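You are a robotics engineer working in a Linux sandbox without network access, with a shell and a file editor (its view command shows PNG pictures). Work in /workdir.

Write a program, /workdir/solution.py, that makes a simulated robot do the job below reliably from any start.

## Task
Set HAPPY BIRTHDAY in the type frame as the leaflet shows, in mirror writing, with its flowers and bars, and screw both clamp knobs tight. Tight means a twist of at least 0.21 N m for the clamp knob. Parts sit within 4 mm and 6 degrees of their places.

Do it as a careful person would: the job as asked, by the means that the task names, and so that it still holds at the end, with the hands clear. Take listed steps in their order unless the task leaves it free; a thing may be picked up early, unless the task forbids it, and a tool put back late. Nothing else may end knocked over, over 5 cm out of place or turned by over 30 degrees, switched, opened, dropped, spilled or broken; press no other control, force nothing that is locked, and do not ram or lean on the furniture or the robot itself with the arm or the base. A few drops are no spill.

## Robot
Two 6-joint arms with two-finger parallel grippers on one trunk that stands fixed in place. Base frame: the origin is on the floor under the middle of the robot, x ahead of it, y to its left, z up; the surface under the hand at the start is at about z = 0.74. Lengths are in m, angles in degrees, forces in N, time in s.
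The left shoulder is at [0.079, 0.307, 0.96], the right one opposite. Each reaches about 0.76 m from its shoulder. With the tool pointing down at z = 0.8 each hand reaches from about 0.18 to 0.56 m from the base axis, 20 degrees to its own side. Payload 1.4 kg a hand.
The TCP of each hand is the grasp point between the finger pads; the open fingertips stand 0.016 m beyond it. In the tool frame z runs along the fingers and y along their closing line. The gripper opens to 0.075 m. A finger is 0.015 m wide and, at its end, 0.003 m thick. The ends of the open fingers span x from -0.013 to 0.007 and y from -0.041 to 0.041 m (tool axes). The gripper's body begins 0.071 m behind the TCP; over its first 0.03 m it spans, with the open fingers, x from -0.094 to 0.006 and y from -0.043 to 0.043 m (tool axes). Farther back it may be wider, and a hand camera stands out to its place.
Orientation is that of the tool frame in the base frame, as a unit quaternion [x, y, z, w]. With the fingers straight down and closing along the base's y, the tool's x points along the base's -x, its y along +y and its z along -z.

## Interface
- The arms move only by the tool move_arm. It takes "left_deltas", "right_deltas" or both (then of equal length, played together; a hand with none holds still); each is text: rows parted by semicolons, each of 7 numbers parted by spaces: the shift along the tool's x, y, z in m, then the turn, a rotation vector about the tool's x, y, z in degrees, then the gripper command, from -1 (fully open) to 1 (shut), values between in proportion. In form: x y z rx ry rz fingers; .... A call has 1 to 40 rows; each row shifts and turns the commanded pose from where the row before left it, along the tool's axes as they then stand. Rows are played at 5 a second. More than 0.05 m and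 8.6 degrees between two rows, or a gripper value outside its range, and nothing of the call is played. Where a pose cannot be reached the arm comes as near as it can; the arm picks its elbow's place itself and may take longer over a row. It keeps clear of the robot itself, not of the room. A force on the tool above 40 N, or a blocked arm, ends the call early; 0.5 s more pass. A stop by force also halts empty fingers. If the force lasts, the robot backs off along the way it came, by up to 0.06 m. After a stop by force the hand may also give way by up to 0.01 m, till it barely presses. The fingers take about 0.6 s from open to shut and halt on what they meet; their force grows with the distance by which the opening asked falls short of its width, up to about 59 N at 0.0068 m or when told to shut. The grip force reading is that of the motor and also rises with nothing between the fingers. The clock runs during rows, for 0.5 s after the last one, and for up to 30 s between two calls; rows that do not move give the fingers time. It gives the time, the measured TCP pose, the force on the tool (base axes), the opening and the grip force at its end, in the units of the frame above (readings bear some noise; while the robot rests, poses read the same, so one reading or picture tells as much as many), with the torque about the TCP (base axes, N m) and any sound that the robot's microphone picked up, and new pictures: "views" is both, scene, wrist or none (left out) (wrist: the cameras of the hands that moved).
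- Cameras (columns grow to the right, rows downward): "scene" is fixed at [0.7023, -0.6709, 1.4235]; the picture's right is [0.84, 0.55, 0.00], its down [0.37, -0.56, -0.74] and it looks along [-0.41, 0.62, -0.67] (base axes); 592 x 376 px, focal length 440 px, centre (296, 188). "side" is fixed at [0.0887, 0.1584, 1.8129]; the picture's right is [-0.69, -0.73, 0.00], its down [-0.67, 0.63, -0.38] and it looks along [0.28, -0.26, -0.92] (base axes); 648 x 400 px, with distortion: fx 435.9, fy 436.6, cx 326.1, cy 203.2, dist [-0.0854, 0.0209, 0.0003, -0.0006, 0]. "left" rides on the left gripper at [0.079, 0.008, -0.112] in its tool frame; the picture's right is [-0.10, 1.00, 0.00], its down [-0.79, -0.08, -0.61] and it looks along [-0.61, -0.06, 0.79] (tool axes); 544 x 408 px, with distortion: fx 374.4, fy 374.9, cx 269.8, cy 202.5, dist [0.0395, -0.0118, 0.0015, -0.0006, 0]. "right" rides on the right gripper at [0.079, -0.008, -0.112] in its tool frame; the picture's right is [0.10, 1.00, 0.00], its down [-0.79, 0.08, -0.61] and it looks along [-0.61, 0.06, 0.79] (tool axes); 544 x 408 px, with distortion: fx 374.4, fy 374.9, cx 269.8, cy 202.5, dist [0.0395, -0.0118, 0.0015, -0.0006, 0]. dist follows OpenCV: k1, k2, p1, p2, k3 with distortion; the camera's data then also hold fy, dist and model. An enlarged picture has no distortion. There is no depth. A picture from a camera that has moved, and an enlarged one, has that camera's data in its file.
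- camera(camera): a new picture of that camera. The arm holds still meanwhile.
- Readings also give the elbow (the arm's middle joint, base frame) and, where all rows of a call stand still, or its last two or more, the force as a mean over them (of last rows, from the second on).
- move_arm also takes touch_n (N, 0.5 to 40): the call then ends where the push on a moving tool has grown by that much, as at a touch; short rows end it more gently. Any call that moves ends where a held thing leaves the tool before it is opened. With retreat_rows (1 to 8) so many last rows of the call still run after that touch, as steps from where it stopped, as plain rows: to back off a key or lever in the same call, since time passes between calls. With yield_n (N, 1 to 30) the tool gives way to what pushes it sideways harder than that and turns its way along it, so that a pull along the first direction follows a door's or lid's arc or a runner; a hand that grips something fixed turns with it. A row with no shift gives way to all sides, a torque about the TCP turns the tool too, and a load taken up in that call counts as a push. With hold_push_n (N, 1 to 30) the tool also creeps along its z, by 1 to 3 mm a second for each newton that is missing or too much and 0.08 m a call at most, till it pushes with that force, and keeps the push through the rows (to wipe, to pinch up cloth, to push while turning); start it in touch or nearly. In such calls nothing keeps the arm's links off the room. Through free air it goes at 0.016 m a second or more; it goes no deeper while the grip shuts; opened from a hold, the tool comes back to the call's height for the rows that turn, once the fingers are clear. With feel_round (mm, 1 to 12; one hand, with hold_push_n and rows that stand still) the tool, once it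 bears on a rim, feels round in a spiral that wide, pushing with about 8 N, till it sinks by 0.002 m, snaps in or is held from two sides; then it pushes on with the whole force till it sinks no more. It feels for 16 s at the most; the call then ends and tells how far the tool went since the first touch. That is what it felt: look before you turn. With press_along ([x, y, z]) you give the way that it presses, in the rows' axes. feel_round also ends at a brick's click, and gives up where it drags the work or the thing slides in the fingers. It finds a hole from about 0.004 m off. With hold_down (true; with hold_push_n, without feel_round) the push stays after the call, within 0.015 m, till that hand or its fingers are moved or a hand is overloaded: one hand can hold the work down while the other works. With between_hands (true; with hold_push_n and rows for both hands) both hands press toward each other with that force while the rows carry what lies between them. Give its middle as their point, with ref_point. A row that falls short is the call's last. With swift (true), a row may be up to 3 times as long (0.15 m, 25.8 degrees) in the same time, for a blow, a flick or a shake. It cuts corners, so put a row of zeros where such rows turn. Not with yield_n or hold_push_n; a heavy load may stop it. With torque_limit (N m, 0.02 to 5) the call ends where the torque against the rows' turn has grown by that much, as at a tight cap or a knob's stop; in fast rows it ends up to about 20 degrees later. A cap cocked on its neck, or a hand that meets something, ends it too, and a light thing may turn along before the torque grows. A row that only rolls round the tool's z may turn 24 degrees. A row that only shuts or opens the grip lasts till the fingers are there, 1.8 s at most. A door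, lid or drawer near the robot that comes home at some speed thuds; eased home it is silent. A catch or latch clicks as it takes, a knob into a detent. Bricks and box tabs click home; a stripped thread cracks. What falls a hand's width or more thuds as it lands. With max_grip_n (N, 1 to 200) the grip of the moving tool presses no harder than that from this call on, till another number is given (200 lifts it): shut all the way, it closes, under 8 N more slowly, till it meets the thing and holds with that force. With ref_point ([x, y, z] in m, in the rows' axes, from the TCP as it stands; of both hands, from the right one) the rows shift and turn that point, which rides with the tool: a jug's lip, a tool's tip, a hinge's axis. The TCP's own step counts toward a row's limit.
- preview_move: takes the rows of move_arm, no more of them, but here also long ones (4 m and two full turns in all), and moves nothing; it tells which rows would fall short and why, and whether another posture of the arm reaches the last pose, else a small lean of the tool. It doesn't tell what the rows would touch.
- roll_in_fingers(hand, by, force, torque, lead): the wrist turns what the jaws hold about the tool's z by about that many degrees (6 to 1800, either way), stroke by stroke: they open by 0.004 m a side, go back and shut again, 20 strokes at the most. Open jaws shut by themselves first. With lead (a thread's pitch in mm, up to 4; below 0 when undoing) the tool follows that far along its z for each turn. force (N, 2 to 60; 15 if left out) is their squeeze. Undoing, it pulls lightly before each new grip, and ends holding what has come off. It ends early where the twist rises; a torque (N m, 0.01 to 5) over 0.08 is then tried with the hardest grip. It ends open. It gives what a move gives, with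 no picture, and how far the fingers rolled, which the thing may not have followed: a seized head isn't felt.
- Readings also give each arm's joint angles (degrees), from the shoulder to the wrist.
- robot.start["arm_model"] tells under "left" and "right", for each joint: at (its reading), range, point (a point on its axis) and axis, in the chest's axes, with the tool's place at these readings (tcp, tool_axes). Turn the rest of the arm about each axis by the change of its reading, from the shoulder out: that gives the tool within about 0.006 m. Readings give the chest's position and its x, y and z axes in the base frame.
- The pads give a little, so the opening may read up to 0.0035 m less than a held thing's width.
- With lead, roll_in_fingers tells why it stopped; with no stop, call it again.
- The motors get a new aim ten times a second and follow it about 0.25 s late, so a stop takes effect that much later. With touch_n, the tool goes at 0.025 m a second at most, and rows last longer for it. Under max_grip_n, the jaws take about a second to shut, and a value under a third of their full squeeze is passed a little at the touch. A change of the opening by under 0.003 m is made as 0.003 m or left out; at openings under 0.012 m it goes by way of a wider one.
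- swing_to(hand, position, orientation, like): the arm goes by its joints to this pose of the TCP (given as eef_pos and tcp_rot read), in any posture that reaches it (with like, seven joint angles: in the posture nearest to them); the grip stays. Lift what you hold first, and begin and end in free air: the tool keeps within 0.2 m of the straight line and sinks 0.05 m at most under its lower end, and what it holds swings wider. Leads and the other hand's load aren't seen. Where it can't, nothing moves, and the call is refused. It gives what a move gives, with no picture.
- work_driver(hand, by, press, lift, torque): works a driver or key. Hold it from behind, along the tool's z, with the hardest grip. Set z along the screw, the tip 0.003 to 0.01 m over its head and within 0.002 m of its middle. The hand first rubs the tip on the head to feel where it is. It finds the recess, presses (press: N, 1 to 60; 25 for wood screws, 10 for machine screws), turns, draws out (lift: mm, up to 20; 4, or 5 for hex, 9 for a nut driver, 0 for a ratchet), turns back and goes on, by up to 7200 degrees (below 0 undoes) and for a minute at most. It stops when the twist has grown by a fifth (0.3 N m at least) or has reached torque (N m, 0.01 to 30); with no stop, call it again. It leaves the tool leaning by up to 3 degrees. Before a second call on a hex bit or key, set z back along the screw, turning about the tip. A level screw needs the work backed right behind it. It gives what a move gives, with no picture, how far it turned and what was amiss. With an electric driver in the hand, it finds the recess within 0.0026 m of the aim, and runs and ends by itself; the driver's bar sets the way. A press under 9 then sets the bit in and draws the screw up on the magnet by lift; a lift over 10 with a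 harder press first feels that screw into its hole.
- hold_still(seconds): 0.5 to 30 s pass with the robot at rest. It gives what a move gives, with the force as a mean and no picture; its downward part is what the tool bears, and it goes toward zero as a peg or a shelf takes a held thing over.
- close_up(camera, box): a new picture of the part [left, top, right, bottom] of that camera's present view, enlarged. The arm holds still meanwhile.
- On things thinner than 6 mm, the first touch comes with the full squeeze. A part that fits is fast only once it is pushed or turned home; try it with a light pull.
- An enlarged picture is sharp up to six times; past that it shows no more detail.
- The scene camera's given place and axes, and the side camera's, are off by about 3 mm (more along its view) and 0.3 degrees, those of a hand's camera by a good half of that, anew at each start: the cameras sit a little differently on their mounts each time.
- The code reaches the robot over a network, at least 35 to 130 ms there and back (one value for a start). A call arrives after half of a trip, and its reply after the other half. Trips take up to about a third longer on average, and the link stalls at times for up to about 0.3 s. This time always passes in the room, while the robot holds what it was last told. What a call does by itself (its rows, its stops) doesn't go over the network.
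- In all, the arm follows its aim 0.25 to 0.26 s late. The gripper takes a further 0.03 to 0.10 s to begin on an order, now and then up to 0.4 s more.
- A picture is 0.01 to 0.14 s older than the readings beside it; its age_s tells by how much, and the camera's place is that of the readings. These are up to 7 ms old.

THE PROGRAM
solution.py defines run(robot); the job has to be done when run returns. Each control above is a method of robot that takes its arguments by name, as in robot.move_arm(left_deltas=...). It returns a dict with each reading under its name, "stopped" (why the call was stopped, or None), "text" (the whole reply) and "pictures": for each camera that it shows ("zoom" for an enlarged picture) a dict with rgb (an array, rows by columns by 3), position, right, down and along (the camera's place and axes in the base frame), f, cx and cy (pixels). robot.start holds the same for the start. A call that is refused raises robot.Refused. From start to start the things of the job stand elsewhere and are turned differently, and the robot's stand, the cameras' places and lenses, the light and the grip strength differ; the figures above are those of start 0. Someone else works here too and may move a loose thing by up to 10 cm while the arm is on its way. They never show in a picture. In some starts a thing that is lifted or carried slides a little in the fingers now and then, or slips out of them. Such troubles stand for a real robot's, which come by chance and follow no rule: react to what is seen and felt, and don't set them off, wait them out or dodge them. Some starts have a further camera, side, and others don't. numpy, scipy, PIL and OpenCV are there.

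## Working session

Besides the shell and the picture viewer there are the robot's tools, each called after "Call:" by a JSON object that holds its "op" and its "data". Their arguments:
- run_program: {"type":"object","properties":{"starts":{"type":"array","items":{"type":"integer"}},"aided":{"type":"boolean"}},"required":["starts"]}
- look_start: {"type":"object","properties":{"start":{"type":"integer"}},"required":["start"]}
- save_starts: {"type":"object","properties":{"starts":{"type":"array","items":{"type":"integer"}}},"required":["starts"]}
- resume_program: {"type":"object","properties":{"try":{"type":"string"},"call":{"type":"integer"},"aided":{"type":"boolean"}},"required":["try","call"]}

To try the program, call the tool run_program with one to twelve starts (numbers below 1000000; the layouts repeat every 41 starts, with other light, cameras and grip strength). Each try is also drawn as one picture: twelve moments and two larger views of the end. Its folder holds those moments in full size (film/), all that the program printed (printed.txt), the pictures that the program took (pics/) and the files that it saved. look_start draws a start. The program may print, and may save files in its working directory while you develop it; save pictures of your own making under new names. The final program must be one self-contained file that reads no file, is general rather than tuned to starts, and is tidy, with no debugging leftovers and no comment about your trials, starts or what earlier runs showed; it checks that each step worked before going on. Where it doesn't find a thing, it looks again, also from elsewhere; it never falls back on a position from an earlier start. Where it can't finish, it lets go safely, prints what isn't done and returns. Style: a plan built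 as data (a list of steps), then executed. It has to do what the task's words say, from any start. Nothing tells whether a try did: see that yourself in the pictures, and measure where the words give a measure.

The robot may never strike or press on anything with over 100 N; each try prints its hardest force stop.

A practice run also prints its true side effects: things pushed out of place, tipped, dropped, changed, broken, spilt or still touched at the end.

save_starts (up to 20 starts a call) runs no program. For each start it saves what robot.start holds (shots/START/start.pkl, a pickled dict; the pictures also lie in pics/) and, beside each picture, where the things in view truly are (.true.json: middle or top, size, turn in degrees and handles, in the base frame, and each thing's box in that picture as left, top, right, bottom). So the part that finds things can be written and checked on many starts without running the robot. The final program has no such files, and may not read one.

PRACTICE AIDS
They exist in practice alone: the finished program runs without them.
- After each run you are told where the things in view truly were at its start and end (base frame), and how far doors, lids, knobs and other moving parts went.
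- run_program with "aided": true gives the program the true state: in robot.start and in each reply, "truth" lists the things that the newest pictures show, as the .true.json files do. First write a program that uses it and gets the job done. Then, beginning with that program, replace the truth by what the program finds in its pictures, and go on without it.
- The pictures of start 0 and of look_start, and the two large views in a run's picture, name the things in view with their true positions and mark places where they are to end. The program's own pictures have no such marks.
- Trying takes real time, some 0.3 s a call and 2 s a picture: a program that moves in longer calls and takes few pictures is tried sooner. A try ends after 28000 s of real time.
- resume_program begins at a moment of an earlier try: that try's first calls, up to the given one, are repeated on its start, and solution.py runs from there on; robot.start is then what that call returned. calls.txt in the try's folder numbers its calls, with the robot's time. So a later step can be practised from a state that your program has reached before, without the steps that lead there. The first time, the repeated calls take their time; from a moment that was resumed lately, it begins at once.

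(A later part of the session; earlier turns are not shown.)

```bash
cd /workdir && cat src/f_plan.py
```

```text
# ---------------------------------------------------------------- choosing a grip and a way in

TIP = np.array([0.001, 0, FINGERTIP])
FINGER_BODY = Solids.around(FINGER[:8], FINGER[4:])
RELAY_COST, SWITCH_COST = 7, 1


@dataclass
class Grip:
    """The tool's pose in a thing's own axes, and the thing's width between the fingers.

    A rough grip may turn the thing, and only serves to take it to a better place on the table.
    """
    T: np.ndarray
    width: float
    cost: float
    rough: bool = False


@dataclass
class Seat:
    """Where a thing goes, in the frame's axes: poses in free air, poses in touch, and how it lies when let go.

    The fingers open by release each, and then shove it that far toward the far rail.
    """
    clear: list
    touch: list
    home: np.ndarray
    release: float
    axis: np.ndarray = None
    shove: float = 0.0
    stud: bool = False


@dataclass
class Move:
    cost: float
    thing: Thing
    T: np.ndarray
    hand: str
    grip: Grip
    seat: Seat
    opening: float = None


def gripping_faces(kind):
    """For each way to close on an upright thing: the turn, the width, places along it (mm) and the fingertips' height."""
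    if kind == 'knob':
        return [(yaw * DEG, 2 * KNOB_RADIUS, [0], KNOB_HEAD + 2 * MM) for yaw in range(0, 180, 15)]
    if kind == 'clamp':
        return [(0, HANDLE[1], [0], CLAMP[2] + 6 * MM), (np.pi / 2, HANDLE[0], [0], CLAMP[2] + 5 * MM)]
    if kind == 'bar':
        return [(0, BAR[1], [0, -20, 20, -40, 40], 7 * MM)]
    return [(0, DEPTH, [0, -2, -4], WOOD - 9.5 * MM), (np.pi / 2, WIDTH[kind], [0], WOOD - 11 * MM)]


def exact_grips(kind):
    slide = 20 if kind == 'bar' else 3
    return [Grip(downward([x * MM, 0, z], yaw + back, lean * DEG) @ shift(-TIP), width, ((lean - 12) / 25) ** 2 + (x / slide) ** 2 / 2)
            for yaw, width, places, z in gripping_faces(kind) for x, back, lean in itertools.product(places, (0, np.pi), range(-10, 45, 10))]


def rough_grips(kind):
    options, faces = [], [(yaw, width, places, z, 0) for yaw, width, places, z in gripping_faces(kind)]
    if kind in WIDTH:
        faces += [(s * np.arctan2(WIDTH[kind], DEPTH), np.hypot(WIDTH[kind], DEPTH), [0], WOOD - 9 * MM, 2) for s in (-1, 1)]
        faces += [(0, DEPTH, [0], WOOD - 4.5 * MM, 3)]
    for yaw, width, places, z, cost in faces:
        skews = [0] if kind == 'knob' else [0, -8, 8] if cost else [0, -10, 10, -20, 20]
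        for x, back, skewed, tilt, lean in itertools.product(places[:5 if kind == 'bar' else 1], (0, 180), skews, (0, -12, 12), range(-35, 55, 7)):
            T = flat(x * MM, 0, yaw + (back + skewed) * DEG, z) @ turn(tilt * DEG * X) @ downward(np.zeros(3), 0, lean * DEG) @ shift(-TIP)
            options.append(Grip(T, width + 0.2 * MM * (abs(skewed) + abs(tilt)),
                                cost + (skewed / 12) ** 2 + (tilt / 9) ** 2 + (lean / 40) ** 2 + abs(x) / 30, True))
    return options


GRIPS = {kind: exact_grips(kind) for kind in STOCK}


def block_seat(x, y, gap, height, shove):
    """A block goes in tipped back, so that the far finger clears the bar, and slides up to its right neighbour."""
    home = flat(x - 1.5 * MM, y, -np.pi / 2, BED)
    tipped = turn(-20 * DEG * Y, home[:3, 3] - DEPTH / 2 * X) @ home
    clear, touch = [(0, gap, 24 * MM), (0, gap, height)], [(0, -3 * MM, height), (0, -2.5 * MM, -MM)]
    return Seat(*[[shift(p) @ tipped for p in points] for points in (clear, touch)], shift(1.5 * MM * X) @ home, 7 * MM, X, shove)


def bar_seat(x, gap, shove):
    """A bar goes in right end first, slides up to the side rail and is levelled."""
    home = flat(x - gap, 0, np.pi / 2, BED)
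    corner = home[:3, 3] - [BAR[1] / 2, INSIDE[1] - 1 * MM, 0]
    clear, touch = [(0, 5, 24, 5), (0, 5, 3, 5)], [(0, -4, 2, 5), (0, -3.5, -1, 0)]
    return Seat(*[[shift(np.array(p[:3]) * MM) @ turn(p[3] * DEG * X, corner) @ turn(-15 * DEG * Y, corner) @ home for p in points]
                  for points in (clear, touch)], shift(gap * bool(shove) * X) @ home, 3.5 * MM, X, shove)


def clamp_seat(x):
    """The clamp bar is slid up to the type above the studs' posts, then goes down like a spacing bar."""
    home = flat(x, 0, np.pi / 2, BED)
    corner = home[:3, 3] - [0, INSIDE[1] - 1 * MM, 0]
    back = (STUDS[0, 0] + 2.3 * MM - x + CLAMP[1] / 2) / 2 / MM
    clear = [(back, 5, 26, 5), (back, 5, 13.5, 5)]
    touch = [(4, 5, 13.5, 5), (2.5, 5, -0.5, 5), (2, -5, 0, 5), (2, -4.5, -2, 0)]
    return Seat(*[[shift(np.array(p[:3]) * MM) @ turn(p[3] * DEG * X, corner) @ home for p in points] for points in (clear, touch)],
                home, 3 * MM)


def knob_seat(stud, yaw=0.0):
    """A knob is brought over its stud and pressed lightly onto it."""
    top = flat(*stud, yaw, STUD_TOP)
    return Seat([shift(z * MM * Z) @ top for z in (10, 3)], [shift(-8 * MM * Z) @ top], shift(-3 * MM * Z) @ top, 6 * MM, stud=True)


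def table_seat(home):
    return Seat([shift(10 * MM * Z) @ home], [shift(-1.5 * MM * Z) @ home], home, 6 * MM)


class Planner:
    def __init__(self, world):
        self.world = world

    def crowding(self, tools, openings, thing):
        """A cost for the hand's nearness to anything but this thing at these poses."""
        world, gap = self.world, 1.0
        centre = tools[-1][:3, 3]
        room = world.solids([thing], centre, 0.2)
        corners = np.vstack([apply(t.T, t.shape.corners) for t in world.things if t is not thing])
        corners = corners[np.linalg.norm(corners - centre, axis=1) < 0.08]
        for T, opening in itertools.product(tools, openings):
            points = apply(T, hand_points(opening))
            body = points[:len(HAND_POINTS)]
            local = apply(inv(T), corners)
            local[:, 1] = abs(local[:, 1]) - opening / 2
            gap = min(gap, room.gap(points).min(), points[:, 2].min() - TABLE, body[:, 2].min() - TABLE - 0.008,
                      room.gap(body).min() - 0.005, FINGER_BODY.gap(local).min(initial=1))
        return np.inf if gap < -2 * MM else (max(0, 3.5 * MM - gap) / (1.5 * MM)) ** 2

    def taking(self, T, grip, thing):
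        """The cost of the hand's way down to a thing at T, and how wide it opens for that."""
        tools = [shift(z * Z) @ T @ grip.T for z in (0.02, 0.01, 0)]
        options = []
        for spare, cost in ((0.018, 0), (0.011, 2), (0.007, 6)):
            if not options or min(options)[0] > cost:
                options.append((self.crowding(tools, [grip.width + spare], thing) + cost, grip.width + spare))
        return min(options)

    def putting(self, seat, grip, thing):
        frame = self.world.frame.T
        last = seat.touch[-1]
        rest = pose(last[:3, :3], last[:3, 3] + (seat.home[:3, 3] - last[:3, 3]) * [0, 1, 0] + MM * Z)
        return max(self.crowding([frame @ T @ grip.T for T in seat.clear], [grip.width], thing),
                   self.crowding([frame @ rest @ grip.T], [grip.width, grip.width + 2 * seat.release], thing))

    def reach(self, hand, poses, options):
        """Strain of the arm for each of the thing's poses (first axes) and grips (last axis), there and above."""
        tools = poses[..., None, :, :] @ np.array([grip.T for grip in options])
        return np.maximum(self.world.strain(hand, tools), self.world.strain(hand, shift(0.03 * Z) @ tools))

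    def stroke(self, hand, stud, tool):
        """The longest clockwise turn, from one heading to another, of a knob on this stud with the tool so placed on it."""
        yaws = np.arange(360, -360, -4) * DEG
        poses = self.world.frame.T @ np.array([flat(*stud, yaw, POST_TOP + 8 * MM) for yaw in yaws])
        costs = self.reach(hand, poses, [Grip(tool, 0, 0)])[:, 0]
        run = max((list(run) for free, run in itertools.groupby(range(len(yaws)), lambda k: costs[k] < 4) if free), key=len, default=[0])
        return yaws[run[0]], yaws[run[-1]]

    def final_grips(self, hand, thing, seat):
        """The cost of each grip for bringing the thing into its seat with this hand."""
        options, frame = GRIPS[thing.kind], self.world.frame.T
        if seat.stud:
            leans = {round(grip.T[2, 0], 3): grip.T for grip in options}
            sweeps = {lean: -np.diff(self.stroke(hand, seat.home[:2, 3], T))[0] for lean, T in leans.items()}
            return np.array([20 / sweep + 4 * abs(grip.T[2, 0]) if (sweep := sweeps[round(grip.T[2, 0], 3)]) > 1 else np.inf for grip in options])
        costs = 2 * self.reach(hand, frame @ np.array(seat.clear + seat.touch), options).max(0)
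        for k, grip in enumerate(options):
            if seat.axis is not None and abs((seat.home @ grip.T)[:3, 1] @ seat.axis) < 0.9:
                costs[k] = np.inf
            if np.isfinite(costs[k]):
                costs[k] += grip.cost + self.putting(seat, grip, thing)
        return costs

    def seat_cost(self, kind, seat):
        return min(self.final_grips(hand, Thing(kind, None), seat).min() for hand in SIDE)

    def free_spots(self, thing):
        """Poses on the table, among the other things, with room around them."""
        world = self.world
        area = ConvexHull([t.T[:2, 3] for t in world.things] + world.found_at).equations
        spots = grid(np.arange(0.2, 0.7, 0.025), np.arange(-0.5, 0.55, 0.025), [TABLE])
        spots = spots[(spots[:, :2] @ area[:, :2].T + area[:, 2]).max(1) < -0.005]
        room = world.solids([thing])
        gaps = room.gap(spots + 4 * MM * Z)
        poses = np.array([flat(x, y, yaw) for (x, y, _), yaw in
                          itertools.product(spots[gaps >= min(0.036, np.percentile(gaps, 90))], np.arange(0, 360, 30) * DEG)])
        if thing.shape.radius > 0.05:
            gaps = np.array([room.gap(apply(T, np.linspace([-0.085, 0, 0.004], [0.085, 0, 0.004], 9))).min() for T in poses])
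            poses = poses[gaps >= min(0.024, np.percentile(gaps, 98))]
        return poses

    def relays(self, thing, T, hand, options, spots, onward):
        """Moves of a thing at T to one of these spots, from each of which it costs onward to go on."""
        costs = self.reach(hand, T, options) + [grip.cost for grip in options]
        moves = []
        for k in np.flatnonzero(np.isfinite(costs)):
            totals = costs[k] + onward + self.reach(hand, spots, [options[k]])[:, 0] + 4 * np.linalg.norm(spots[:, :3, 3] - T[:3, 3], axis=1)
            moves += [Move(RELAY_COST + totals[i], thing, T, hand, options[k], table_seat(self.world.in_frame(spots[i])))
                      for i in np.argsort(totals)[:12:4] if np.isfinite(totals[i])]
        return moves

    def plan(self, things, seat, busy):
        """The best next move for one of these things: into the seat, or to a place on the table that suits it better."""
        kind = things[0].kind
        final = {hand: self.final_grips(hand, things[0], seat) + SWITCH_COST * (hand != busy) for hand in SIDE}
        options, moves = GRIPS[kind], []
        starts = [(thing, thing.T @ turn(yaw * Z)) for thing in things for yaw in (0, np.pi)[:1 + (kind in TWO_WAYS)]]
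        for (thing, T), hand in itertools.product(starts, SIDE):
            costs = self.reach(hand, T, options) + final[hand]
            moves += [Move(cost, thing, T, hand, grip, seat) for cost, grip in zip(costs, options) if np.isfinite(cost)]
        best, least = self.cheapest(moves, seat), min(costs.min() for costs in final.values())
        if best is None or best.cost > RELAY_COST + least:
            spots = self.free_spots(things[0])
            onward = np.min([(self.reach(hand, spots, options) + final[hand]).min(1) for hand in SIDE], 0)
            moves = [move for (thing, T), hand in itertools.product(starts, SIDE) for move in self.relays(thing, T, hand, options, spots, onward)]
            best = self.cheapest(moves, seat, best)
            if best is None or best.cost > 3 * RELAY_COST + least:
                best = self.cheapest([move for thing in things for move in self.rough_relays(thing, spots, onward + RELAY_COST)], seat, best)
        return best

    def rough_relays(self, thing, spots, onward):
        options, moves = rough_grips(thing.kind), []
        for hand in SIDE:
            costs = self.reach(hand, thing.T, options) + [grip.cost for grip in options]
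            few = np.argsort(costs)[:150]
            costs = [costs[k] + self.taking(thing.T, options[k], thing)[0] if np.isfinite(costs[k]) else np.inf for k in few]
            moves += self.relays(thing, thing.T, hand, [options[few[k]] for k in np.argsort(costs)[:8]], spots, onward)
        return moves

    def cheapest(self, moves, seat, best=None):
        """The best of these moves once the room for the hand is reckoned in."""
        for move in sorted(moves, key=lambda move: move.cost):
            if best is not None and move.cost > best.cost:
                break
            extra, move.opening = self.taking(move.T, move.grip, move.thing)
            move.cost += extra + (self.putting(move.seat, move.grip, move.thing) if move.seat is not seat and np.isfinite(extra) else 0)
            if move.cost < (best.cost if best else np.inf):
                best = move
        return best

    def takeable(self, thing):
        """The least cost of gripping a thing where it lies."""
        options = GRIPS[thing.kind]
        moves = [Move(cost, thing, thing.T, hand, grip, None) for hand in SIDE
                 for cost, grip in zip(self.reach(hand, thing.T, options), options) if np.isfinite(cost)]
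        return getattr(self.cheapest(moves, None), 'cost', np.inf)

    def stroking(self, turns, costs, start, end, touched):
        """The cost, hand and turn (one of these) with which the shut fingers best go from one point to another."""
        options = []
        for hand in SIDE:
            strains = np.max([self.world.strain(hand, shift(p) @ turns) for p in (start, end, start + 0.025 * Z)], 0)
            options += [(cost, hand, T) for cost, T in zip(strains + costs, turns) if np.isfinite(cost)]
        best = (np.inf, None, None)
        for cost, hand, T in sorted(options, key=lambda option: option[0])[:300]:
            if cost < best[0]:
                best = min(best, (cost + self.crowding([shift(p) @ T for p in (start + 0.015 * Z, start)], [0], None)
                                  + self.crowding([shift(end) @ T], [0], touched) * (touched is not None), hand, T), key=lambda option: option[0])
        return best

    def pushing(self, start, end):
        way = unit(end - start)
        turns = np.array([turn(-tilt * np.cross(Z, way)) @ downward(np.zeros(3), np.arctan2(way[1], way[0]) + yaw, lean) @ shift(-TIP)
                          for tilt, yaw, lean in grid([10, 20, 30, 40], [-90, 0, 90, 180], range(-10, 45, 10)) * DEG])
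        return self.stroking(turns, 3 * (1 + turns[:, 2, 2]), start, end, None)

    def dragging(self, thing):
        """How best to draw a thing to a handier place with a fingertip on its top: from where to where, the hand and its turn."""
        room, top = self.world.solids([thing]), thing.shape.corners[:, 2].max()

        def awkward(points):
            far = np.min([np.linalg.norm((points - shoulder(hand))[..., :2], axis=-1) for hand in SIDE], 0)
            return np.maximum(0, far - 0.55) + np.maximum(0, 0.28 - points[..., 0])

        rim = apply(thing.T, thing.shape.edges[thing.shape.edges[:, 2] < MM, :3]) + 3 * MM * Z
        least = min(4 * MM, room.gap(rim).min() - MM)
        ways = [length * rot(yaw * Z)[:, 0] for length, yaw in grid([0.015, 0.03, 0.045, 0.06], np.arange(0, 360, 15) * DEG)]
        ways = [way for way in ways if all(room.gap(rim + share * way).min() > least for share in (0.25, 0.5, 0.75, 1))]
        tips = np.vstack([FINGER[:4], FINGER[:4] * [1, -1, 1]])
        turns = [downward(np.zeros(3), yaw, lean) @ turn(roll * Z) for yaw, lean, roll in
                 grid(range(0, 360, 15), range(0, 70, 6), range(-120, 121, 30)) * DEG]
        turns = np.array([shift(-np.average(p := apply(T, tips), 0, np.exp(-(p[:, 2] - p[:, 2].min()) / (0.3 * MM)))) @ T for T in turns])
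        for way in sorted(ways, key=lambda way: awkward(thing.middle + way) + 0.3 * max(0, 0.02 - room.gap(rim + way).min()))[:12:3]:
            start = apply(thing.T, top * Z) - 3 * MM * unit(way)
            cost, hand, T = self.stroking(turns, 2 * (1 + turns[:, 2, 2]), start + 4 * MM * Z, start + way, thing)
            if np.isfinite(cost):
                return start, start + way, hand, T
        raise Trouble(f'the {thing.kind} is out of reach')
```

```bash
cd /workdir && cat src/c_vision.py; cat dev/rec.py dev/full.py dev/x7.py dev/build.sh dev/again.py
```

```text
# ---------------------------------------------------------------- pictures

class View:
    """A picture without distortion. T is the camera's pose; free marks the pixels that show the room."""

    def __init__(self, picture, hand):
        self.hand, self.rgb, self.f = hand, picture['rgb'], picture['f']
        self.centre = np.array([picture['cx'], picture['cy']]) - 0.5
        self.size = self.rgb.shape[1::-1]
        self.free = np.ones(self.rgb.shape[:2], np.uint8)
        if picture.get('dist') is not None:
            square = np.array([[self.f, 0, self.centre[0]], [0, self.f, self.centre[1]], [0, 0, 1]])
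            lens = square.copy()
            lens[1, 1] = picture['fy']
            maps = cv2.initUndistortRectifyMap(lens, np.array(picture['dist'], float), None, square, self.size, cv2.CV_32FC1)
            self.rgb = cv2.remap(self.rgb, *maps, cv2.INTER_CUBIC, borderMode=cv2.BORDER_REPLICATE)
            self.free = cv2.remap(self.free, *maps, cv2.INTER_NEAREST)
        self.T = self.colour = self.tone = None

    @property
    def eye(self):
        return self.T[:3, 3]

    def balance(self, grey):
        """Express the colours in terms of the table's."""
        self.colour = cv2.GaussianBlur(self.rgb.astype(np.float32), (0, 0), 0.7) / np.float32(grey)
        self.tone = cv2.transform(self.colour, np.float32([[1, 0, -1], [1 / 3, 1 / 3, 1 / 3]]))

    def pixels(self, points):
        c = apply(inv(self.T), points)
        return self.centre + self.f * c[..., :2] / np.maximum(c[..., 2:], 1e-3)

    def on_plane(self, pixels, z):
        rays = np.c_[(pixels - self.centre) / self.f, np.ones(len(pixels))] @ self.T[:3, :3].T
        return self.eye + rays * ((z - self.eye[2]) / np.minimum(rays[:, 2], -1e-3))[:, None]

    @staticmethod
    def sample(image, pixels):
        maps = np.clip(pixels, -9, 3e4).astype(np.float32).reshape(len(pixels), -1, 2)
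        return cv2.remap(image, maps, None, cv2.INTER_LINEAR).reshape(pixels.shape[:-1] + image.shape[2:])

    def shows(self, points):
        return self.sample(self.free, self.pixels(points)) > 0

    def detail(self, points):
        """Pixels to the millimetre on a level surface at these points, in the worse direction."""
        sight = self.eye - points
        return self.f * MM * sight[..., 2] / (sight ** 2).sum(-1)

    def cover(self, corners):
        cv2.fillConvexPoly(self.free, cv2.convexHull(np.clip(self.pixels(corners), -1e4, 1e4).astype(np.int32)), 0)

    def from_above(self, z, step, least_detail):
        """The plane at height z as a map (rows along x): its points, their colours, and where it is seen."""
        coarse = grid(*[np.arange(a, b, 0.01) for a, b in WORK_AREA.T], [z])
        coarse = coarse[self.shows(coarse) & (self.detail(coarse) > least_detail)]
        if len(coarse) < 4:
            return None
        xs, ys = [np.arange(a - 0.02, b + 0.02, step) for a, b in zip(coarse.min(0)[:2], coarse.max(0))]
        points = grid(xs, ys, [z]).reshape(len(xs), len(ys), 3)
        pixels = self.pixels(points)
        blur = 0.4 * step / MM * np.median(self.detail(coarse))
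        return points, self.sample(cv2.GaussianBlur(self.colour, (0, 0), blur), pixels), self.sample(self.free, pixels) > 0


@dataclass
class Fit:
    """A pose found from edges. For a small nudge d its cost is d.info.d - 2 pull.d.

    shown is the share of the edges that lay in view, and share that of these which were found.
    """
    T: np.ndarray
    info: np.ndarray
    pull: np.ndarray
    shown: float
    share: float
    count: int


def seen_edges(view, shape, T, others):
    """The shape's edge points that the view shows (points, strides, outward directions, looks), and their share."""
    E, eye = shape.edges, apply(inv(T), view.eye)
    sight = unit(eye - E[:, :3])
    a, b = (sight * E[:, 6:9]).sum(1), (sight * E[:, 9:12]).sum(1)
    near = np.minimum(a, b)
    look = np.where(near <= 0, E[:, 12], np.where(near > 0.15, E[:, 13], NONE))
    keep = np.flatnonzero((np.maximum(a, b) > 0) & (look != NONE))
    keep = keep[~shape.solids.hide(E[keep, :3], eye, -0.2 * MM)]
    points = apply(T, E[keep, :3])
    shown = view.shows(points) & ~others.hide(points, view.eye, 1.5 * MM)
    keep = keep[shown]
    return E[keep, :3], E[keep, 3:6], E[keep, 6:9] + E[keep, 9:12], look[keep], shown.mean()


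def edge_profiles(view, edges, T, reach):
    """Edge strength across each edge point, the edges' normals, and pixels moved for a nudge of T."""
    R = T[:3, :3]
    arms, strides, outward, look = edges[0] @ R.T, edges[1] @ R.T, edges[2] @ R.T, edges[3][:, None]
    points = arms + T[:3, 3]
    at = view.pixels(points)
    along = view.pixels(points + strides / 2) - view.pixels(points - strides / 2)
    normal = unit(along[:, ::-1] * [1, -1] + 1e-9)
    normal *= np.where(((view.pixels(points + 1e-4 * outward) - at) * normal).sum(1) < 0, -1, 1)[:, None]
    lanes = at[:, None] + np.array([-.3, -.1, .1, .3])[:, None] * along[:, None]
    spots = lanes[:, :, None] + np.arange(-reach - 1, reach + 2)[:, None] * normal[:, None, None]
    tone, free = view.sample(view.tone, spots).mean(1), view.sample(view.free, spots).min(1)
    warm, light = np.moveaxis(tone[:, 2:] - tone[:, :-2], -1, 0)
    strength = np.where(look == WARM, -3 * warm, np.where(look == INK, light, np.hypot(light, 2 * warm)))
    strength = np.maximum(strength, 0) / np.maximum(tone[..., 1].mean(1, keepdims=True), 0.15) * free[:, 2:] * free[:, :-2]
    c = apply(inv(view.T), points)
    rate = (view.f / c[:, 2:] * np.c_[normal, -(normal * c[:, :2]).sum(1) / c[:, 2]]) @ view.T[:3, :3].T
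    return strength, normal, np.c_[rate, np.cross(arms, rate)]


def nearest_peaks(strength, expected, width):
    reach = strength.shape[1] // 2
    a, b, c = strength[:, :-2], strength[:, 1:-1], strength[:, 2:]
    places = np.arange(1 - reach, reach) + 0.5 * (a - c) / np.minimum(a - 2 * b + c, -1e-6)
    trust = ((b >= c) & (b > a) & (a > 0) & (c > 0)) * b / (b + 0.12) * np.exp(-0.5 * ((places - expected[:, None]) / width) ** 2)
    best = np.arange(len(strength)), trust.argmax(1)
    return np.where(trust[best] > 0, places[best], 0), trust[best]


def fit_edges(view, shape, T, doubt, play, others):
    """Slide a shape onto the picture's edges from T, whose covariance is doubt, seeking as far as play."""
    stiffness, moved = np.linalg.inv(doubt), np.zeros(6)
    first = int(np.clip(2 + play * view.f / np.linalg.norm(apply(T, shape.middle) - view.eye), 5, 24))
    for reach, widths in ((first, (first / 4 + 1, 3, 2)), (6, (2, 1.5)), (4, (1.5, 1.2))):
        edges = seen_edges(view, shape, T, others)
        if len(edges[0]) < 12:
            return None
        strength, normal, J = edge_profiles(view, edges, T, reach)
        expected = np.zeros(len(J))
        if not moved.any():
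            slides = grid(*[np.arange(1 - reach, reach)] * 2)
            slides = slides[np.hypot(*slides.T) < reach]
            hits = (strength / (strength + 0.12))[np.arange(len(J)), np.rint(slides @ normal.T).astype(int) + reach]
            expected = normal @ slides[(hits.mean(1) - 0.05 * (slides ** 2).sum(1) / reach ** 2).argmax()]
        for width in widths:
            found, trust = nearest_peaks(strength, expected, width)
            info = J.T @ (J * trust[:, None]) / 2
            d = np.linalg.solve(info + stiffness, J.T @ (trust * found) / 2 - stiffness @ moved)
            expected = J @ d
        T, moved = nudge(T, d), moved + d
    good = (trust > 0.2) & (abs(found - expected) < 1.2)
    share = min(part.mean() for part in (good, good[edges[3] == INK], good[edges[3] != INK]) if len(part) >= 12)
    return Fit(T, info, J.T @ (trust * (found - expected)) / 2, edges[4], share, good.sum())


# ---------------------------------------------------------------- finding things in a picture

CELL, PATCH, TURNS = 1.25 * MM, 32, 36


def glyph_templates():
    """For each letter and turn: the ink's pattern and the block's top, as flat pictures."""
    patterns, tops = [], []
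    for kind, k in itertools.product(WIDTH, range(TURNS)):
        R, pair = rot(2 * np.pi * k / TURNS * Z)[:2, :2], []
        for loops in (glyph(kind), [rectangle(WIDTH[kind], DEPTH)]):
            fine = np.zeros((4 * PATCH, 4 * PATCH), np.float32)
            cv2.fillPoly(fine, [np.rint((p @ R.T)[:, ::-1] / CELL * 4 + 2 * PATCH - 0.5).astype(np.int32) for p in loops], 1)
            pair.append(cv2.GaussianBlur(cv2.resize(fine, (PATCH, PATCH), interpolation=cv2.INTER_AREA), (0, 0), 0.5).ravel())
        ink, top = pair
        pattern = top * ((ink * top).sum() / top.sum() - ink)
        patterns.append(pattern / np.sqrt((pattern ** 2 / np.maximum(top, 1e-6)).sum()))
        tops.append(top)
    return np.array(patterns).T, np.array(tops).T


PATTERNS, TOPS = glyph_templates()


def summits(image, level, apart):
    best = cv2.dilate(image, np.ones((apart, apart), np.uint8))
    cells = np.argwhere((image == best) & (image > level))
    return cells[np.argsort(-image[tuple(cells.T)])][:40]


def tints(colour):
    """Brightness, and how much of the colour is redness and yellowness."""
    red, green, blue = np.moveaxis(colour, -1, 0)
    light = (red + green + blue) / 3
    return light, (red - green) / (light + 0.1), (green - blue) / (light + 0.1)


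def find_small_things(view, wanted):
    """Guesses at blocks and knobs: for each spot, a list of (score, kind, pose), best first."""
    above = view.from_above(TABLE + WOOD + 1.5 * MM, CELL, 0.45)
    if above is None:
        return []
    points, colour, seen = above
    light, red, yellow = tints(colour)
    ink = cv2.GaussianBlur(np.clip(np.minimum(red - yellow, red), 0, 0.25) * seen * (light < 1.1), (0, 0), 5)
    brass = cv2.GaussianBlur(np.clip(yellow - 0.3, 0, 0.3) * seen, (0, 0), 6)
    guesses = []
    for cell in summits(brass, 0.12, 21):
        x, y, _ = view.on_plane(view.pixels(points[tuple(cell)][None]), TABLE + 0.6 * KNOB_TOP)[0]
        if wanted(points[tuple(cell)]):
            guesses.append([(0.75, 'knob', flat(x, y, 0))])
    slack = 5
    padded = np.pad(np.log(colour[..., 1] + 0.1), PATCH // 2 + slack, 'edge')
    for i, j in summits(ink, 0.03, 13):
        if not wanted(points[i, j]):
            continue
        window = padded[i:i + PATCH + 2 * slack, j:j + PATCH + 2 * slack]
        patches = np.lib.stride_tricks.sliding_window_view(window, (PATCH, PATCH)).reshape(-1, PATCH ** 2)
        scatter = patches ** 2 @ TOPS - (patches @ TOPS) ** 2 / TOPS.sum(0)
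        scores = (patches @ PATTERNS / np.sqrt(scatter + 0.01 * TOPS.sum(0))).T.reshape(len(WIDTH), TURNS, 2 * slack + 1, -1)
        options = []
        for kind, table in zip(WIDTH, scores):
            k, a, b = np.unravel_index(table.argmax(), table.shape)
            x, y = points[i, j, :2] + (np.array([a, b]) - slack - 0.5) * CELL
            options.append((table.max(), kind, flat(x, y, 2 * np.pi * k / TURNS)))
        guesses.append(sorted(options, key=lambda option: -option[0]))
    return sorted(guesses, key=lambda options: -options[0][0])


def find_rectangles(view, z, outlines, turns, warm, wanted):
    """Poses at which rectangles of these sizes about one centre best match the edges at height z."""
    step = 2 * MM
    above = view.from_above(TABLE + z, step, 0.4)
    if above is None:
        return []
    points, colour, seen = above
    light, red, yellow = tints(colour)
    image = 2 * red if warm else np.log(light + 0.1)
    seen = cv2.erode((seen & wanted(points.reshape(-1, 3)).reshape(seen.shape)).astype(np.uint8), np.ones((3, 3)))
    slopes = [cv2.Sobel(image, -1, 1 - axis, axis, scale=0.25) * seen for axis in (1, 0)]
    n, peaks = int(np.hypot(*image.shape)), []
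    for yaw in turns:
        R = rot(yaw * Z)[:2, :2]
        origin = np.array(image.shape) / 2 - R @ [n / 2, n / 2]
        warp = np.c_[R[::-1, ::-1], origin[::-1]]
        score = 0
        for axis in (0, 1):
            across = cv2.warpAffine(slopes[0] * np.float32(R[0, axis]) + slopes[1] * np.float32(R[1, axis]), warp, (n, n),
                                    flags=cv2.INTER_LINEAR | cv2.WARP_INVERSE_MAP)
            across = cv2.blur(across, (7, 1) if axis == 0 else (1, 7))
            for size, sign in itertools.product(outlines, (-1, 1)):
                edge = np.maximum(sign * across, 0) if warm else abs(across)
                span = round(size[1 - axis] / step) | 1
                side = cv2.blur(edge / (edge + 0.1), (span, 1) if axis == 0 else (1, span))
                score = score + np.roll(np.sqrt(size[1 - axis] * (side + 1e-3)), sign * round(size[axis] / 2 / step), axis)
        for cell in summits(score.astype(np.float32), 0.6 * score.max(), 25)[:6]:
            peaks.append((score[tuple(cell)], flat(*(points[0, 0, :2] + (R @ cell + origin) * step), yaw)))
    kept = []
    for _, T in sorted(peaks, key=lambda peak: -peak[0]):
        if len(kept) < 8 and all(np.linalg.norm(T[:3, 3] - K[:3, 3]) > 0.02 for K in kept):
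            kept.append(T)
    return kept


def find_leaflet(view, frame):
    """The match and pose of the leaflet's foot, sought behind the frame by its pattern of drawings."""
    spots = grid(np.arange(8, 420, 14), np.arange(36, 297, 14))
    shade = np.zeros(len(spots))
    panels = [(18 + 100 * c, 52 + 88 * r, 102 + 100 * c, 114 + 88 * r, 0.5) for r, c in itertools.product(range(3), range(4))][:9]
    for left, top, right, bottom, dark in panels + [(15, 44, 104, 107, 1), (132, 212, 237, 288, 1), (290, 218, 373, 286, 1)]:
        shade[((spots > (left, top)) & (spots < (right, bottom))).all(1)] = dark
    up = LEAFLET[1] - spots[:, 1] * MM
    sheet = np.c_[up * np.sin(LEAFLET_LEAN), LEAFLET[0] / 2 - spots[:, 0] * MM, 0.006 + up * np.cos(LEAFLET_LEAN)]
    light = cv2.GaussianBlur(view.tone[..., 1], (0, 0), 5 * MM * view.f / np.linalg.norm(view.eye - frame[:3, 3]))
    best = (0.0, flat(frame[0, 3] + 0.22, frame[1, 3], 0))
    for scale in (1, 0.25):
        centre = best[1]
        slides = grid(np.arange(-8, 9) * 0.01 * scale, np.arange(-12, 13) * 0.012 * scale, [0])
        for yaw in np.arange(-6, 7) * 2.5 * DEG * scale:
            T = nudge(centre, np.r_[0, 0, 0, yaw * Z])
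            pixels = view.pixels(apply(T, sheet) + slides[:, None])
            seen = view.sample(view.free, pixels).astype(np.float32)
            a, b = [seen * (v - ((seen * v).sum(1) / (seen.sum(1) + 1))[:, None]) for v in (view.sample(light, pixels), -shade)]
            match = (a * b).sum(1) / np.sqrt((a * a).sum(1) * (b * b).sum(1) + 1e-6) * seen.mean(1) ** 0.3
            if match.max() > best[0]:
                best = (match.max(), shift(slides[match.argmax()]) @ T)
    return best



import pickle as _pickle, time as _time, traceback as _tb, os as _os
np.set_printoptions(precision=3,suppress=True,linewidth=200)
def _thin(r):
    return {**r,'pictures':{k:{**p,'rgb':None} for k,p in r.get('pictures',{}).items()}}
class _Rec:
    def __init__(s,robot):
        s._r=robot;s.start=robot.start;s.Refused=robot.Refused;s.n=0;s.clock=0
        s._f=None if type(robot).__name__=='Fake' else open('log.pkl','wb')
        if s._f: _pickle.dump(_thin(robot.start),s._f)
    def __getattr__(s,name):
        fn=getattr(s._r,name)
        def call(**kw):
            try: r=fn(**kw)
            except s.Refused as e:
                if s._f: _pickle.dump((name,kw,{'refused':str(e)}),s._f)
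                s.n+=1;_log(s,'REFUSED',name,str(e)[:200]);raise
            if s._f: _pickle.dump((name,kw,_thin(r)),s._f);s._f.flush()
            s.n+=1;s.clock=r.get('clock',s.clock)
            if r.get('stopped'): _log(s,'STOPPED',name,r['stopped'])
            return r
        return call
_out=None
def _log(robot,*a):
    global _out
    if _out is None: _out=open('out.txt','w')
    print('%4d %5.0f'%(getattr(robot,'n',0),getattr(robot,'clock',0)),*a,file=_out,flush=True)
Typesetter.log=lambda self,*a:_log(self.robot,*a)
def _overlay(view,items,k=2):
    im=cv2.resize(view.rgb,None,fx=k,fy=k,interpolation=cv2.INTER_CUBIC)
    edge=cv2.morphologyEx(cv2.resize(view.free,None,fx=k,fy=k),cv2.MORPH_GRADIENT,np.ones((2,2)))>0
    im[edge]=(90,90,255)
    free,view.free=view.free,np.ones_like(view.free)
    for shape,T,col in items:
        e=seen_edges(view,shape,T,Solids([]))
        if len(e[0]):
            for p in view.pixels(apply(T,e[0])): cv2.circle(im,tuple(int(x) for x in ((p+.5)*k-.5)*16),16,col,-1,cv2.LINE_AA,4)
    view.free=free
    return im
_look=Typesetter.look
def _look2(self,arm,*a,**k):
    seen=_look(self,arm,*a,**k);view=arm.view
    items=[(t.shape,t.T,(0,255,0) if t in seen else (255,0,0)) for t in self.world.things if view.detail(t.middle)>.4 and abs(view.pixels(t.middle[None])[0]-view.centre).max()<(700 if t.shape.radius>.05 else 330)]
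    if arm.held: items.append((arm.held.shape,arm.tool@arm.grasp,(0,255,255)))
    cv2.imwrite('o%04d.jpg'%self.robot.n,_overlay(view,items)[...,::-1],[cv2.IMWRITE_JPEG_QUALITY,85])
    return seen
Typesetter.look=_look2

_run=run
def run(robot):
    t0=_time.time();rec=_Rec(robot)
    try: _run(rec)
    except Exception: _log(rec,_tb.format_exc());print(_tb.format_exc()[-300:])
    print('%.0f s'%(_time.time()-t0))

def probe(job,k):
    """measure the break-away torque, then turn on till the fingers slip"""
    w=job.world;stud=STUDS[k];thing=job.parts['knob',k];arm=job.arms[job.busy];hand=arm.hand
    costs=job.planner.final_grips(hand,thing,knob_seat(stud));tool=GRIPS['knob'][costs.argmin()].T
    yaws=job.planner.stroke(hand,stud,tool);h=w.in_frame(thing.T)[2,3];y=yaws[0]-20*DEG
    goal=w.frame.T@flat(*stud,y,h)@tool
    arm.travel(arm.above(goal));job.look(arm);arm.glide(goal);job.look(arm);arm.settle(goal,spread(1,2),TIP);arm.fingers(0,max_grip_n=200)
    for d in ([2]*8 if k else [-3]*14):
        job.roll(arm,stud,tool,(y,y+d*DEG),[h]*2,touching=True);y+=d*DEG
        job.log('probe',round(y/DEG),round(heading(w.in_frame(arm.tool@inv(tool)))/DEG,1),arm.reply[hand+'_ft_torque'],arm.width,[l for l in arm.reply['text'].split('\n') if 'sound' in l or 'heard' in l])
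    arm.fingers(.037);arm.rise()
PLAN=PLAN[:3]+PLAN[-6:-3]+[('probe',probe,(0,))]+PLAN[-3:-1]+[('probe',probe,(1,))]+PLAN[-1:]
#!/bin/sh
cd /workdir; cat src/*.py "$@" > solution.py; python3 -m pyflakes solution.py 2>/dev/null; python3 -c "import ast;ast.parse(open('solution.py').read())"
"""replay a logged run with the present solution.py (or the run's own with -o); output goes to tmp/again"""
import sys,os,pickle,shutil,cv2,glob
class End(BaseException): pass
class Fake:
    replaying=True
    class Refused(Exception): pass
    def __init__(s,d,upto=1e9):
        s.files=sorted(glob.glob(d+'/pics/*.png'),key=lambda f:int(os.path.basename(f).split('_')[0]))
        s.f=open(d+'/log.pkl','rb');s.start=s.fat(pickle.load(s.f));s.k=0;s.upto=upto
    def fat(s,r):
        for name,p in r.get('pictures',{}).items():
            f=next(f for f in s.files if f.endswith('_'+name+'.png'));s.files.remove(f)
            if p['rgb'] is None: p['rgb']=cv2.imread(f)[...,::-1].copy()
        return r
    def __getattr__(s,name):
        def call(**kw):
            if s.k>=s.upto: raise End('upto')
            try: n,k,r=pickle.load(s.f)
            except EOFError: raise End('end of log')
            s.k+=1
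            if n!=name or set(k)!=set(kw): raise End('call %d differs: %s %s'%(s.k,n,name))
            if 'refused' in r: raise s.Refused(r['refused'])
            return s.fat(r)
        return call
def again(d,upto=1e9,own=True,patch=None,pics=True):
    d=os.path.abspath(d);src=d+'/solution.py' if own else '/workdir/solution.py'
    shutil.rmtree('/workdir/tmp/again',ignore_errors=True);os.makedirs('/workdir/tmp/again');shutil.copy(src,'/workdir/tmp/sol_again.py')
    sys.path.insert(0,'/workdir/tmp');sys.modules.pop('sol_again',None);import importlib;importlib.invalidate_caches();import sol_again as S
    os.chdir('/workdir/tmp/again');jobs=[]
    init=S.Typesetter.__init__
    def ini(self,robot): init(self,robot);jobs.append(self)
    S.Typesetter.__init__=ini
    if not pics: S.Typesetter.look=S._look
    if patch: patch(S)
    try: S.run(Fake(d,upto))
    except End as e: print('replay:',e)
    os.chdir('/workdir')
    return S,jobs[0]
if __name__=='__main__': again(sys.argv[1],own='-n' not in sys.argv)
```

```bash
cd /workdir && ls runs | tail -6; for d in runs/016*; do echo $d; grep -nE "stroke|probe|knob|TROUBLE" $d/out.txt | cut -c1-220 | head -70; done
```

```text
012_start0
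013_start0
014_start0
015_start0
016_start1
016_start4
runs/016_start1
4:  10    20 scan {'*': 2, 'H': 1, 'A': 1, 'P': 1, 'Y': 2, 'I': 1, 'R': 1, 'D': 1, 'bar': 1, 'clamp': 1, 'knob': 1}
5:  12    25 scan {'*': 2, 'H': 1, 'A': 1, 'P': 1, 'Y': 2, 'I': 1, 'R': 1, 'D': 1, 'bar': 1, 'clamp': 1, 'knob': 1}
30:  53   124 == start knob 1 on its stud
31:  53   124 move knob left cost 5.1 direct  [ 0.398 -0.039] [ 0.5    0.866 30.   ] [ 0.  0. -1.] 0.043
44:  68   144 knob pressed [  16. -216.] [-55.059 -50.044  26.33 ]
45:  70   154 knob pulled [-53.283 -48.606  25.571] [-0.776 -0.605  0.579] [2.2, -0.1, -7.9]
46:  72   156 == screw knob 1 tight
47:  77   178 stroke False 27.0 -154 [  76. -156.] 0.06 None
49:  82   191 stroke False 26.4 71 [  76. -156.] -0.1 stopped in row 4 (left hand): the torque grew by the amount asked; the commanded pose is now the measured one
50:  87   203 stroke True 26.4 29 [76. 26.] 0.07 None
51:  92   217 stroke False 26.3 -153 [  76. -156.] 0.03 None
52:  99   239 stroke False 25.7 -153 [  76. -156.] 0.06 None
53: 107   263 stroke False 25.1 -152 [  76. -156.] 0.04 None
54: 116   287 stroke False 24.5 -152 [  76. -156.] 0.04 None
55: 124   311 stroke False 23.9 -152 [  76. -156.] 0.03 None
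56: 132   334 stroke False 23.4 -152 [  76. -156.] 0.06 None
57: 141   358 stroke False 22.8 -152 [  76. -156.] 0.06 None
58: 149   382 stroke False 22.2 -151 [  76. -156.] 0.22 None
59: 157   406 stroke False 21.6 -151 [  76. -156.] 0.27 None
60: 166   430 stroke False 21.0 -151 [  76. -156.] 0.22 None
61: 174   453 stroke False 20.5 -151 [  76. -156.] 0.21 None
62: 182   476 stroke False 19.9 -151 [  76. -156.] 0.23 None
63: 191   500 stroke False 19.3 -151 [  76. -156.] 0.2 None
64: 199   524 stroke False 18.7 -150 [  76. -156.] 0.23 None
65: 203   542 stroke False 18.1 -151 [  76. -156.] 0.28 None
66: 212   566 stroke False 17.6 -151 [  76. -156.] 0.21 None
67: 213   567 TROUBLE screw knob 1 tight the knob does not come tight
69: 226   589 stroke False 17.0 70 [  76. -156.] -0.26 stopped in row 4 (left hand): the torque grew by the amount asked; the commanded pose is now the measured one
70: 235   607 stroke True 17.0 30 [76. 26.] 0.24 None
71: 243   626 stroke False 16.8 -151 [  76. -156.] 0.24 None
72: 252   649 stroke False 16.2 -151 [  76. -156.] 0.26 None
73: 260   673 stroke False 15.7 -151 [  76. -156.] 0.27 None
74: 268   697 stroke False 15.1 -151 [  76. -156.] 0.26 None
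75: 277   720 stroke False 14.5 -152 [  76. -156.] 0.26 None
76: 282   740 stroke False 13.9 -152 [  76. -156.] 0.23 None
77: 290   763 stroke False 13.3 -151 [  76. -156.] 0.26 None
78: 297   784 stroke False 12.8 -152 [  76. -156.] 0.27 None
79: 305   808 stroke False 12.2 -151 [  76. -156.] 0.27 None
80: 313   831 stroke False 11.6 -151 [  76. -156.] 0.21 None
81: 322   855 stroke False 11.0 -151 [  76. -156.] 0.21 None
82: 329   877 stroke False 10.4 -152 [  76. -156.] 0.28 None
83: 337   900 stroke False 9.8 -151 [  76. -156.] 0.23 None
84: 346   924 stroke False 9.3 -150 [  76. -156.] 0.46 None
85: 352   945 stroke False 8.7 -151 [  76. -156.] 0.17 None
86: 359   967 stroke False 8.1 -152 [  76. -156.] 0.21 None
87: 365   987 stroke False 7.5 -152 [  76. -156.] 0.18 None
88: 366   988 TROUBLE screw knob 1 tight the knob does not come tight
90: 379  1009 stroke False 6.9 73 [  76. -156.] -0.08 stopped in row 4 (left hand): the torque grew by the amount asked; the commanded pose is now the measured one
92: 384  1015 stroke True 6.9 76 [76. 26.] 0.09 stopped in row 6 (left hand): the torque grew by the amount asked; the commanded pose is now the measured one
93: 388  1020 == probe
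94: 398  1032 probe 53 53.5 [-0.05, -0.01, 0.31] 0.0267 []
95: 399  1034 probe 50 50.3 [-0.01, 0.06, 0.15] 0.0265 []
96: 400  1036 probe 47 46.2 [0.0, 0.05, 0.06] 0.0262 []
97: 401  1038 probe 44 42.9 [-0.05, 0.03, -0.06] 0.0255 []
98: 402  1040 probe 41 40.7 [-0.08, -0.15, 0.14] 0.0253 []
99: 403  1042 probe 38 38.8 [-0.11, -0.16, 0.34] 0.0252 []
100: 404  1043 probe 35 37.2 [0.0, -0.01, 0.49] 0.0252 []
101: 405  1045 probe 32 35.0 [0.05, 0.01, 0.63] 0.0252 []
102: 406  1047 probe 29 32.4 [0.1, 0.05, 0.71] 0.0253 []
103: 407  1049 probe 26 29.4 [-0.01, -0.04, 0.69] 0.0257 []
104: 408  1051 probe 23 26.3 [-0.04, 0.0, 0.65] 0.026 []
105: 409  1053 probe 20 23.2 [0.01, 0.05, 0.58] 0.0262 []
106: 410  1054 probe 17 19.7 [0.03, 0.03, 0.46] 0.0262 []
108: 411  1057 TROUBLE probe the left arm was stopped in row 6 (left hand): the held thing left the tool; the commanded pose is now the measured one
109: 424  1074 probe 53 52.2 [0.1, -0.06, 0.05] 0.0 []
110: 425  1076 probe 50 49.6 [0.1, 0.01, 0.05] 0.0 []
111: 426  1078 probe 47 46.3 [0.12, -0.04, 0.05] 0.0 []
112: 427  1080 probe 44 43.2 [0.18, -0.01, 0.04] 0.0 []
113: 428  1082 probe 41 40.3 [0.07, -0.03, 0.03] 0.0 []
114: 429  1084 probe 38 37.2 [0.04, -0.05, 0.05] 0.0 []
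runs/016_start4
4:  26    69 scan {'*': 1, 'H': 2, 'A': 1, 'P': 1, 'Y': 1, 'R': 1, 'clamp': 1, 'knob': 1}
5:  28    73 scan {'*': 1, 'H': 2, 'A': 1, 'P': 1, 'clamp': 1, 'knob': 1}
6:  31    84 scan {'*': 1, 'H': 2, 'A': 1, 'P': 1, 'clamp': 1, 'knob': 1}
7:  33    87 scan {'*': 1, 'H': 2, 'A': 1, 'P': 1, 'clamp': 1, 'knob': 1}
59: 129   280   stroked [ 5.7 -2.  -2.3 -0.4 -1.2 -0. ]
73: 151   315 fetch knob [ 0.766 -0.339] None
74: 151   315 drag knob right [ 0.769 -0.339  0.763] [ 0.709 -0.339  0.763] [ 0.866  0.    -0.5  ] [-0.5    0.    -0.866]
75: 159   336   stroked [ -0.5  -0.2 -11.1   0.1   0.2  -0.1]
76: 161   338 fetch knob [ 0.761 -0.34 ] None
77: 161   338 drag knob right [ 0.764 -0.34   0.763] [ 0.704 -0.34   0.763] [ 0.866  0.    -0.5  ] [-0.5    0.    -0.866]
78: 167   351   stroked [-0.7 -0.9 -9.1 -0.   0.4 -0.1]
79: 169   353 fetch knob [ 0.765 -0.338] None
80: 169   353 drag knob right [ 0.768 -0.338  0.763] [ 0.708 -0.338  0.763] [ 0.866  0.    -0.5  ] [-0.5    0.    -0.866]
81: 175   366   stroked [ -0.6  -0.6 -10.6  -0.    0.3  -0. ]
82: 177   368 fetch knob [ 0.759 -0.339] None
83: 177   368 drag knob right [ 0.762 -0.339  0.763] [ 0.702 -0.339  0.763] [ 0.866  0.    -0.5  ] [-0.5    0.    -0.866]
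84: 183   380   stroked [-0.6 -0.9 -8.8 -0.2  0.1 -0.3]
85: 185   383 fetch knob [ 0.76  -0.339] None
86: 185   383 drag knob right [ 0.763 -0.339  0.763] [ 0.703 -0.339  0.763] [ 0.866  0.    -0.5  ] [-0.5    0.    -0.866]
87: 190   394   stroked [-0.1  0.2 -9.1 -0.   0.4  0.1]
88: 192   396 fetch knob [ 0.759 -0.339] None
89: 192   396 drag knob right [ 0.762 -0.339  0.763] [ 0.702 -0.339  0.763] [ 0.866  0.    -0.5  ] [-0.5    0.    -0.866]
90: 198   409   stroked [ 1.   0.6 -9.1 -0.  -0.1  0.1]
91: 200   411 fetch knob [ 0.756 -0.339] (np.float64(24.20176913911121), 'right', array([ 0.764, -0.064, -0.642]), 3.278402777777778)
118: 241   479 == start knob 1 on its stud
119: 241   479 move knob right cost 6.8 direct  [ 0.494 -0.215] [-1.794  0.    29.931] [ 0.174  0.    -0.985] 0.043
132: 258   511 knob pressed [136. -92.] [-54.744 -49.747  26.03 ]
133: 260   521 knob pulled [-57.076 -46.736  25.36 ] [-0.293 -1.203  1.156] [-4.1, -1.1, -8.7]
134: 262   524 == screw knob 1 tight
136: 270   540 stroke False 27.0 118 [136. -92.] -0.06 stopped in row 7 (right hand): the torque grew by the amount asked; the commanded pose is now the measured one
137: 279   558 stroke True 27.0 88 [136.  86.] 0.08 None
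138: 283   574 stroke False 26.9 -89 [136. -92.] 0.08 None
139: 288   591 stroke False 26.3 -89 [136. -92.] 0.05 None
140: 293   610 stroke False 25.7 -89 [136. -92.] 0.05 None
142: 298   623 stroke False 25.2 126 [136. -92.] -0.08 stopped in row 6 (right hand): the torque grew by the amount asked; the commanded pose is now the measured one
143: 304   636 stroke True 25.1 89 [136.  86.] 0.07 None
144: 308   651 stroke False 25.0 -88 [136. -92.] 0.08 None
145: 313   670 stroke False 24.5 -89 [136. -92.] 0.01 None
146: 319   689 stroke False 23.9 -89 [136. -92.] 0.06 None
147: 324   708 stroke False 23.3 -89 [136. -92.] 0.06 None
148: 330   728 stroke False 22.7 -87 [136. -92.] 0.33 None
149: 339   751 stroke False 22.2 -88 [136. -92.] 0.18 None
150: 347   774 stroke False 21.6 -89 [136. -92.] 0.14 None
151: 355   797 stroke False 21.0 -89 [136. -92.] 0.17 None
152: 363   814 TROUBLE screw knob 1 tight the knob is not on its stud
154: 371   823 stroke False 20.5 133 [136. -92.] -0.25 stopped in row 4 (right hand): the torque grew by the amount asked; the commanded pose is now the measured one
155: 380   840 stroke True 20.5 90 [136.  86.] 0.35 None
156: 385   855 stroke False 20.3 -89 [136. -92.] 0.23 None
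157: 390   872 stroke False 19.8 -88 [136. -92.] 0.24 None
158: 395   891 stroke False 19.2 -89 [136. -92.] 0.25 None
159: 400   910 stroke False 18.6 -89 [136. -92.] 0.21 None
160: 409   933 stroke False 18.0 -89 [136. -92.] 0.25 None
161: 417   955 stroke False 17.5 -89 [136. -92.] 0.25 None
162: 425   978 stroke False 16.9 -89 [136. -92.] 0.31 None
163: 432   998 stroke False 16.3 -89 [136. -92.] 0.27 None
164: 440  1020 stroke False 15.8 -89 [136. -92.] 0.26 None
165: 447  1042 stroke False 15.2 -89 [136. -92.] 0.26 None
166: 454  1065 stroke False 14.6 -89 [136. -92.] 0.25 None
167: 460  1086 stroke False 14.1 -89 [136. -92.] 0.25 None
168: 468  1108 stroke False 13.5 -89 [136. -92.] 0.24 None
169: 477  1130 stroke False 12.9 -89 [136. -92.] 0.29 None
170: 485  1153 stroke False 12.3 -89 [136. -92.] 0.27 None
172: 490  1165 stroke False 11.8 131 [136. -92.] -0.25 stopped in row 4 (right hand): the torque grew by the amount asked; the commanded pose is now the measured one
173: 495  1177 stroke True 11.8 89 [136.  86.] 0.41 None
174: 500  1191 stroke False 11.7 -89 [136. -92.] 0.3 None
175: 501  1192 TROUBLE screw knob 1 tight the knob does not come tight
177: 514  1215 stroke False 11.1 122 [136. -92.] -0.13 stopped in row 5 (right hand): the torque grew by the amount asked; the commanded pose is now the measured one
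178: 522  1231 stroke True 11.1 88 [136.  86.] 0.47 None
180: 530  1243 stroke False 11.0 128 [136. -92.] -0.25 stopped in row 5 (right hand): the torque grew by the amount asked; the commanded pose is now the measured one
181: 539  1260 stroke True 11.0 90 [136.  86.] 0.35 None
```

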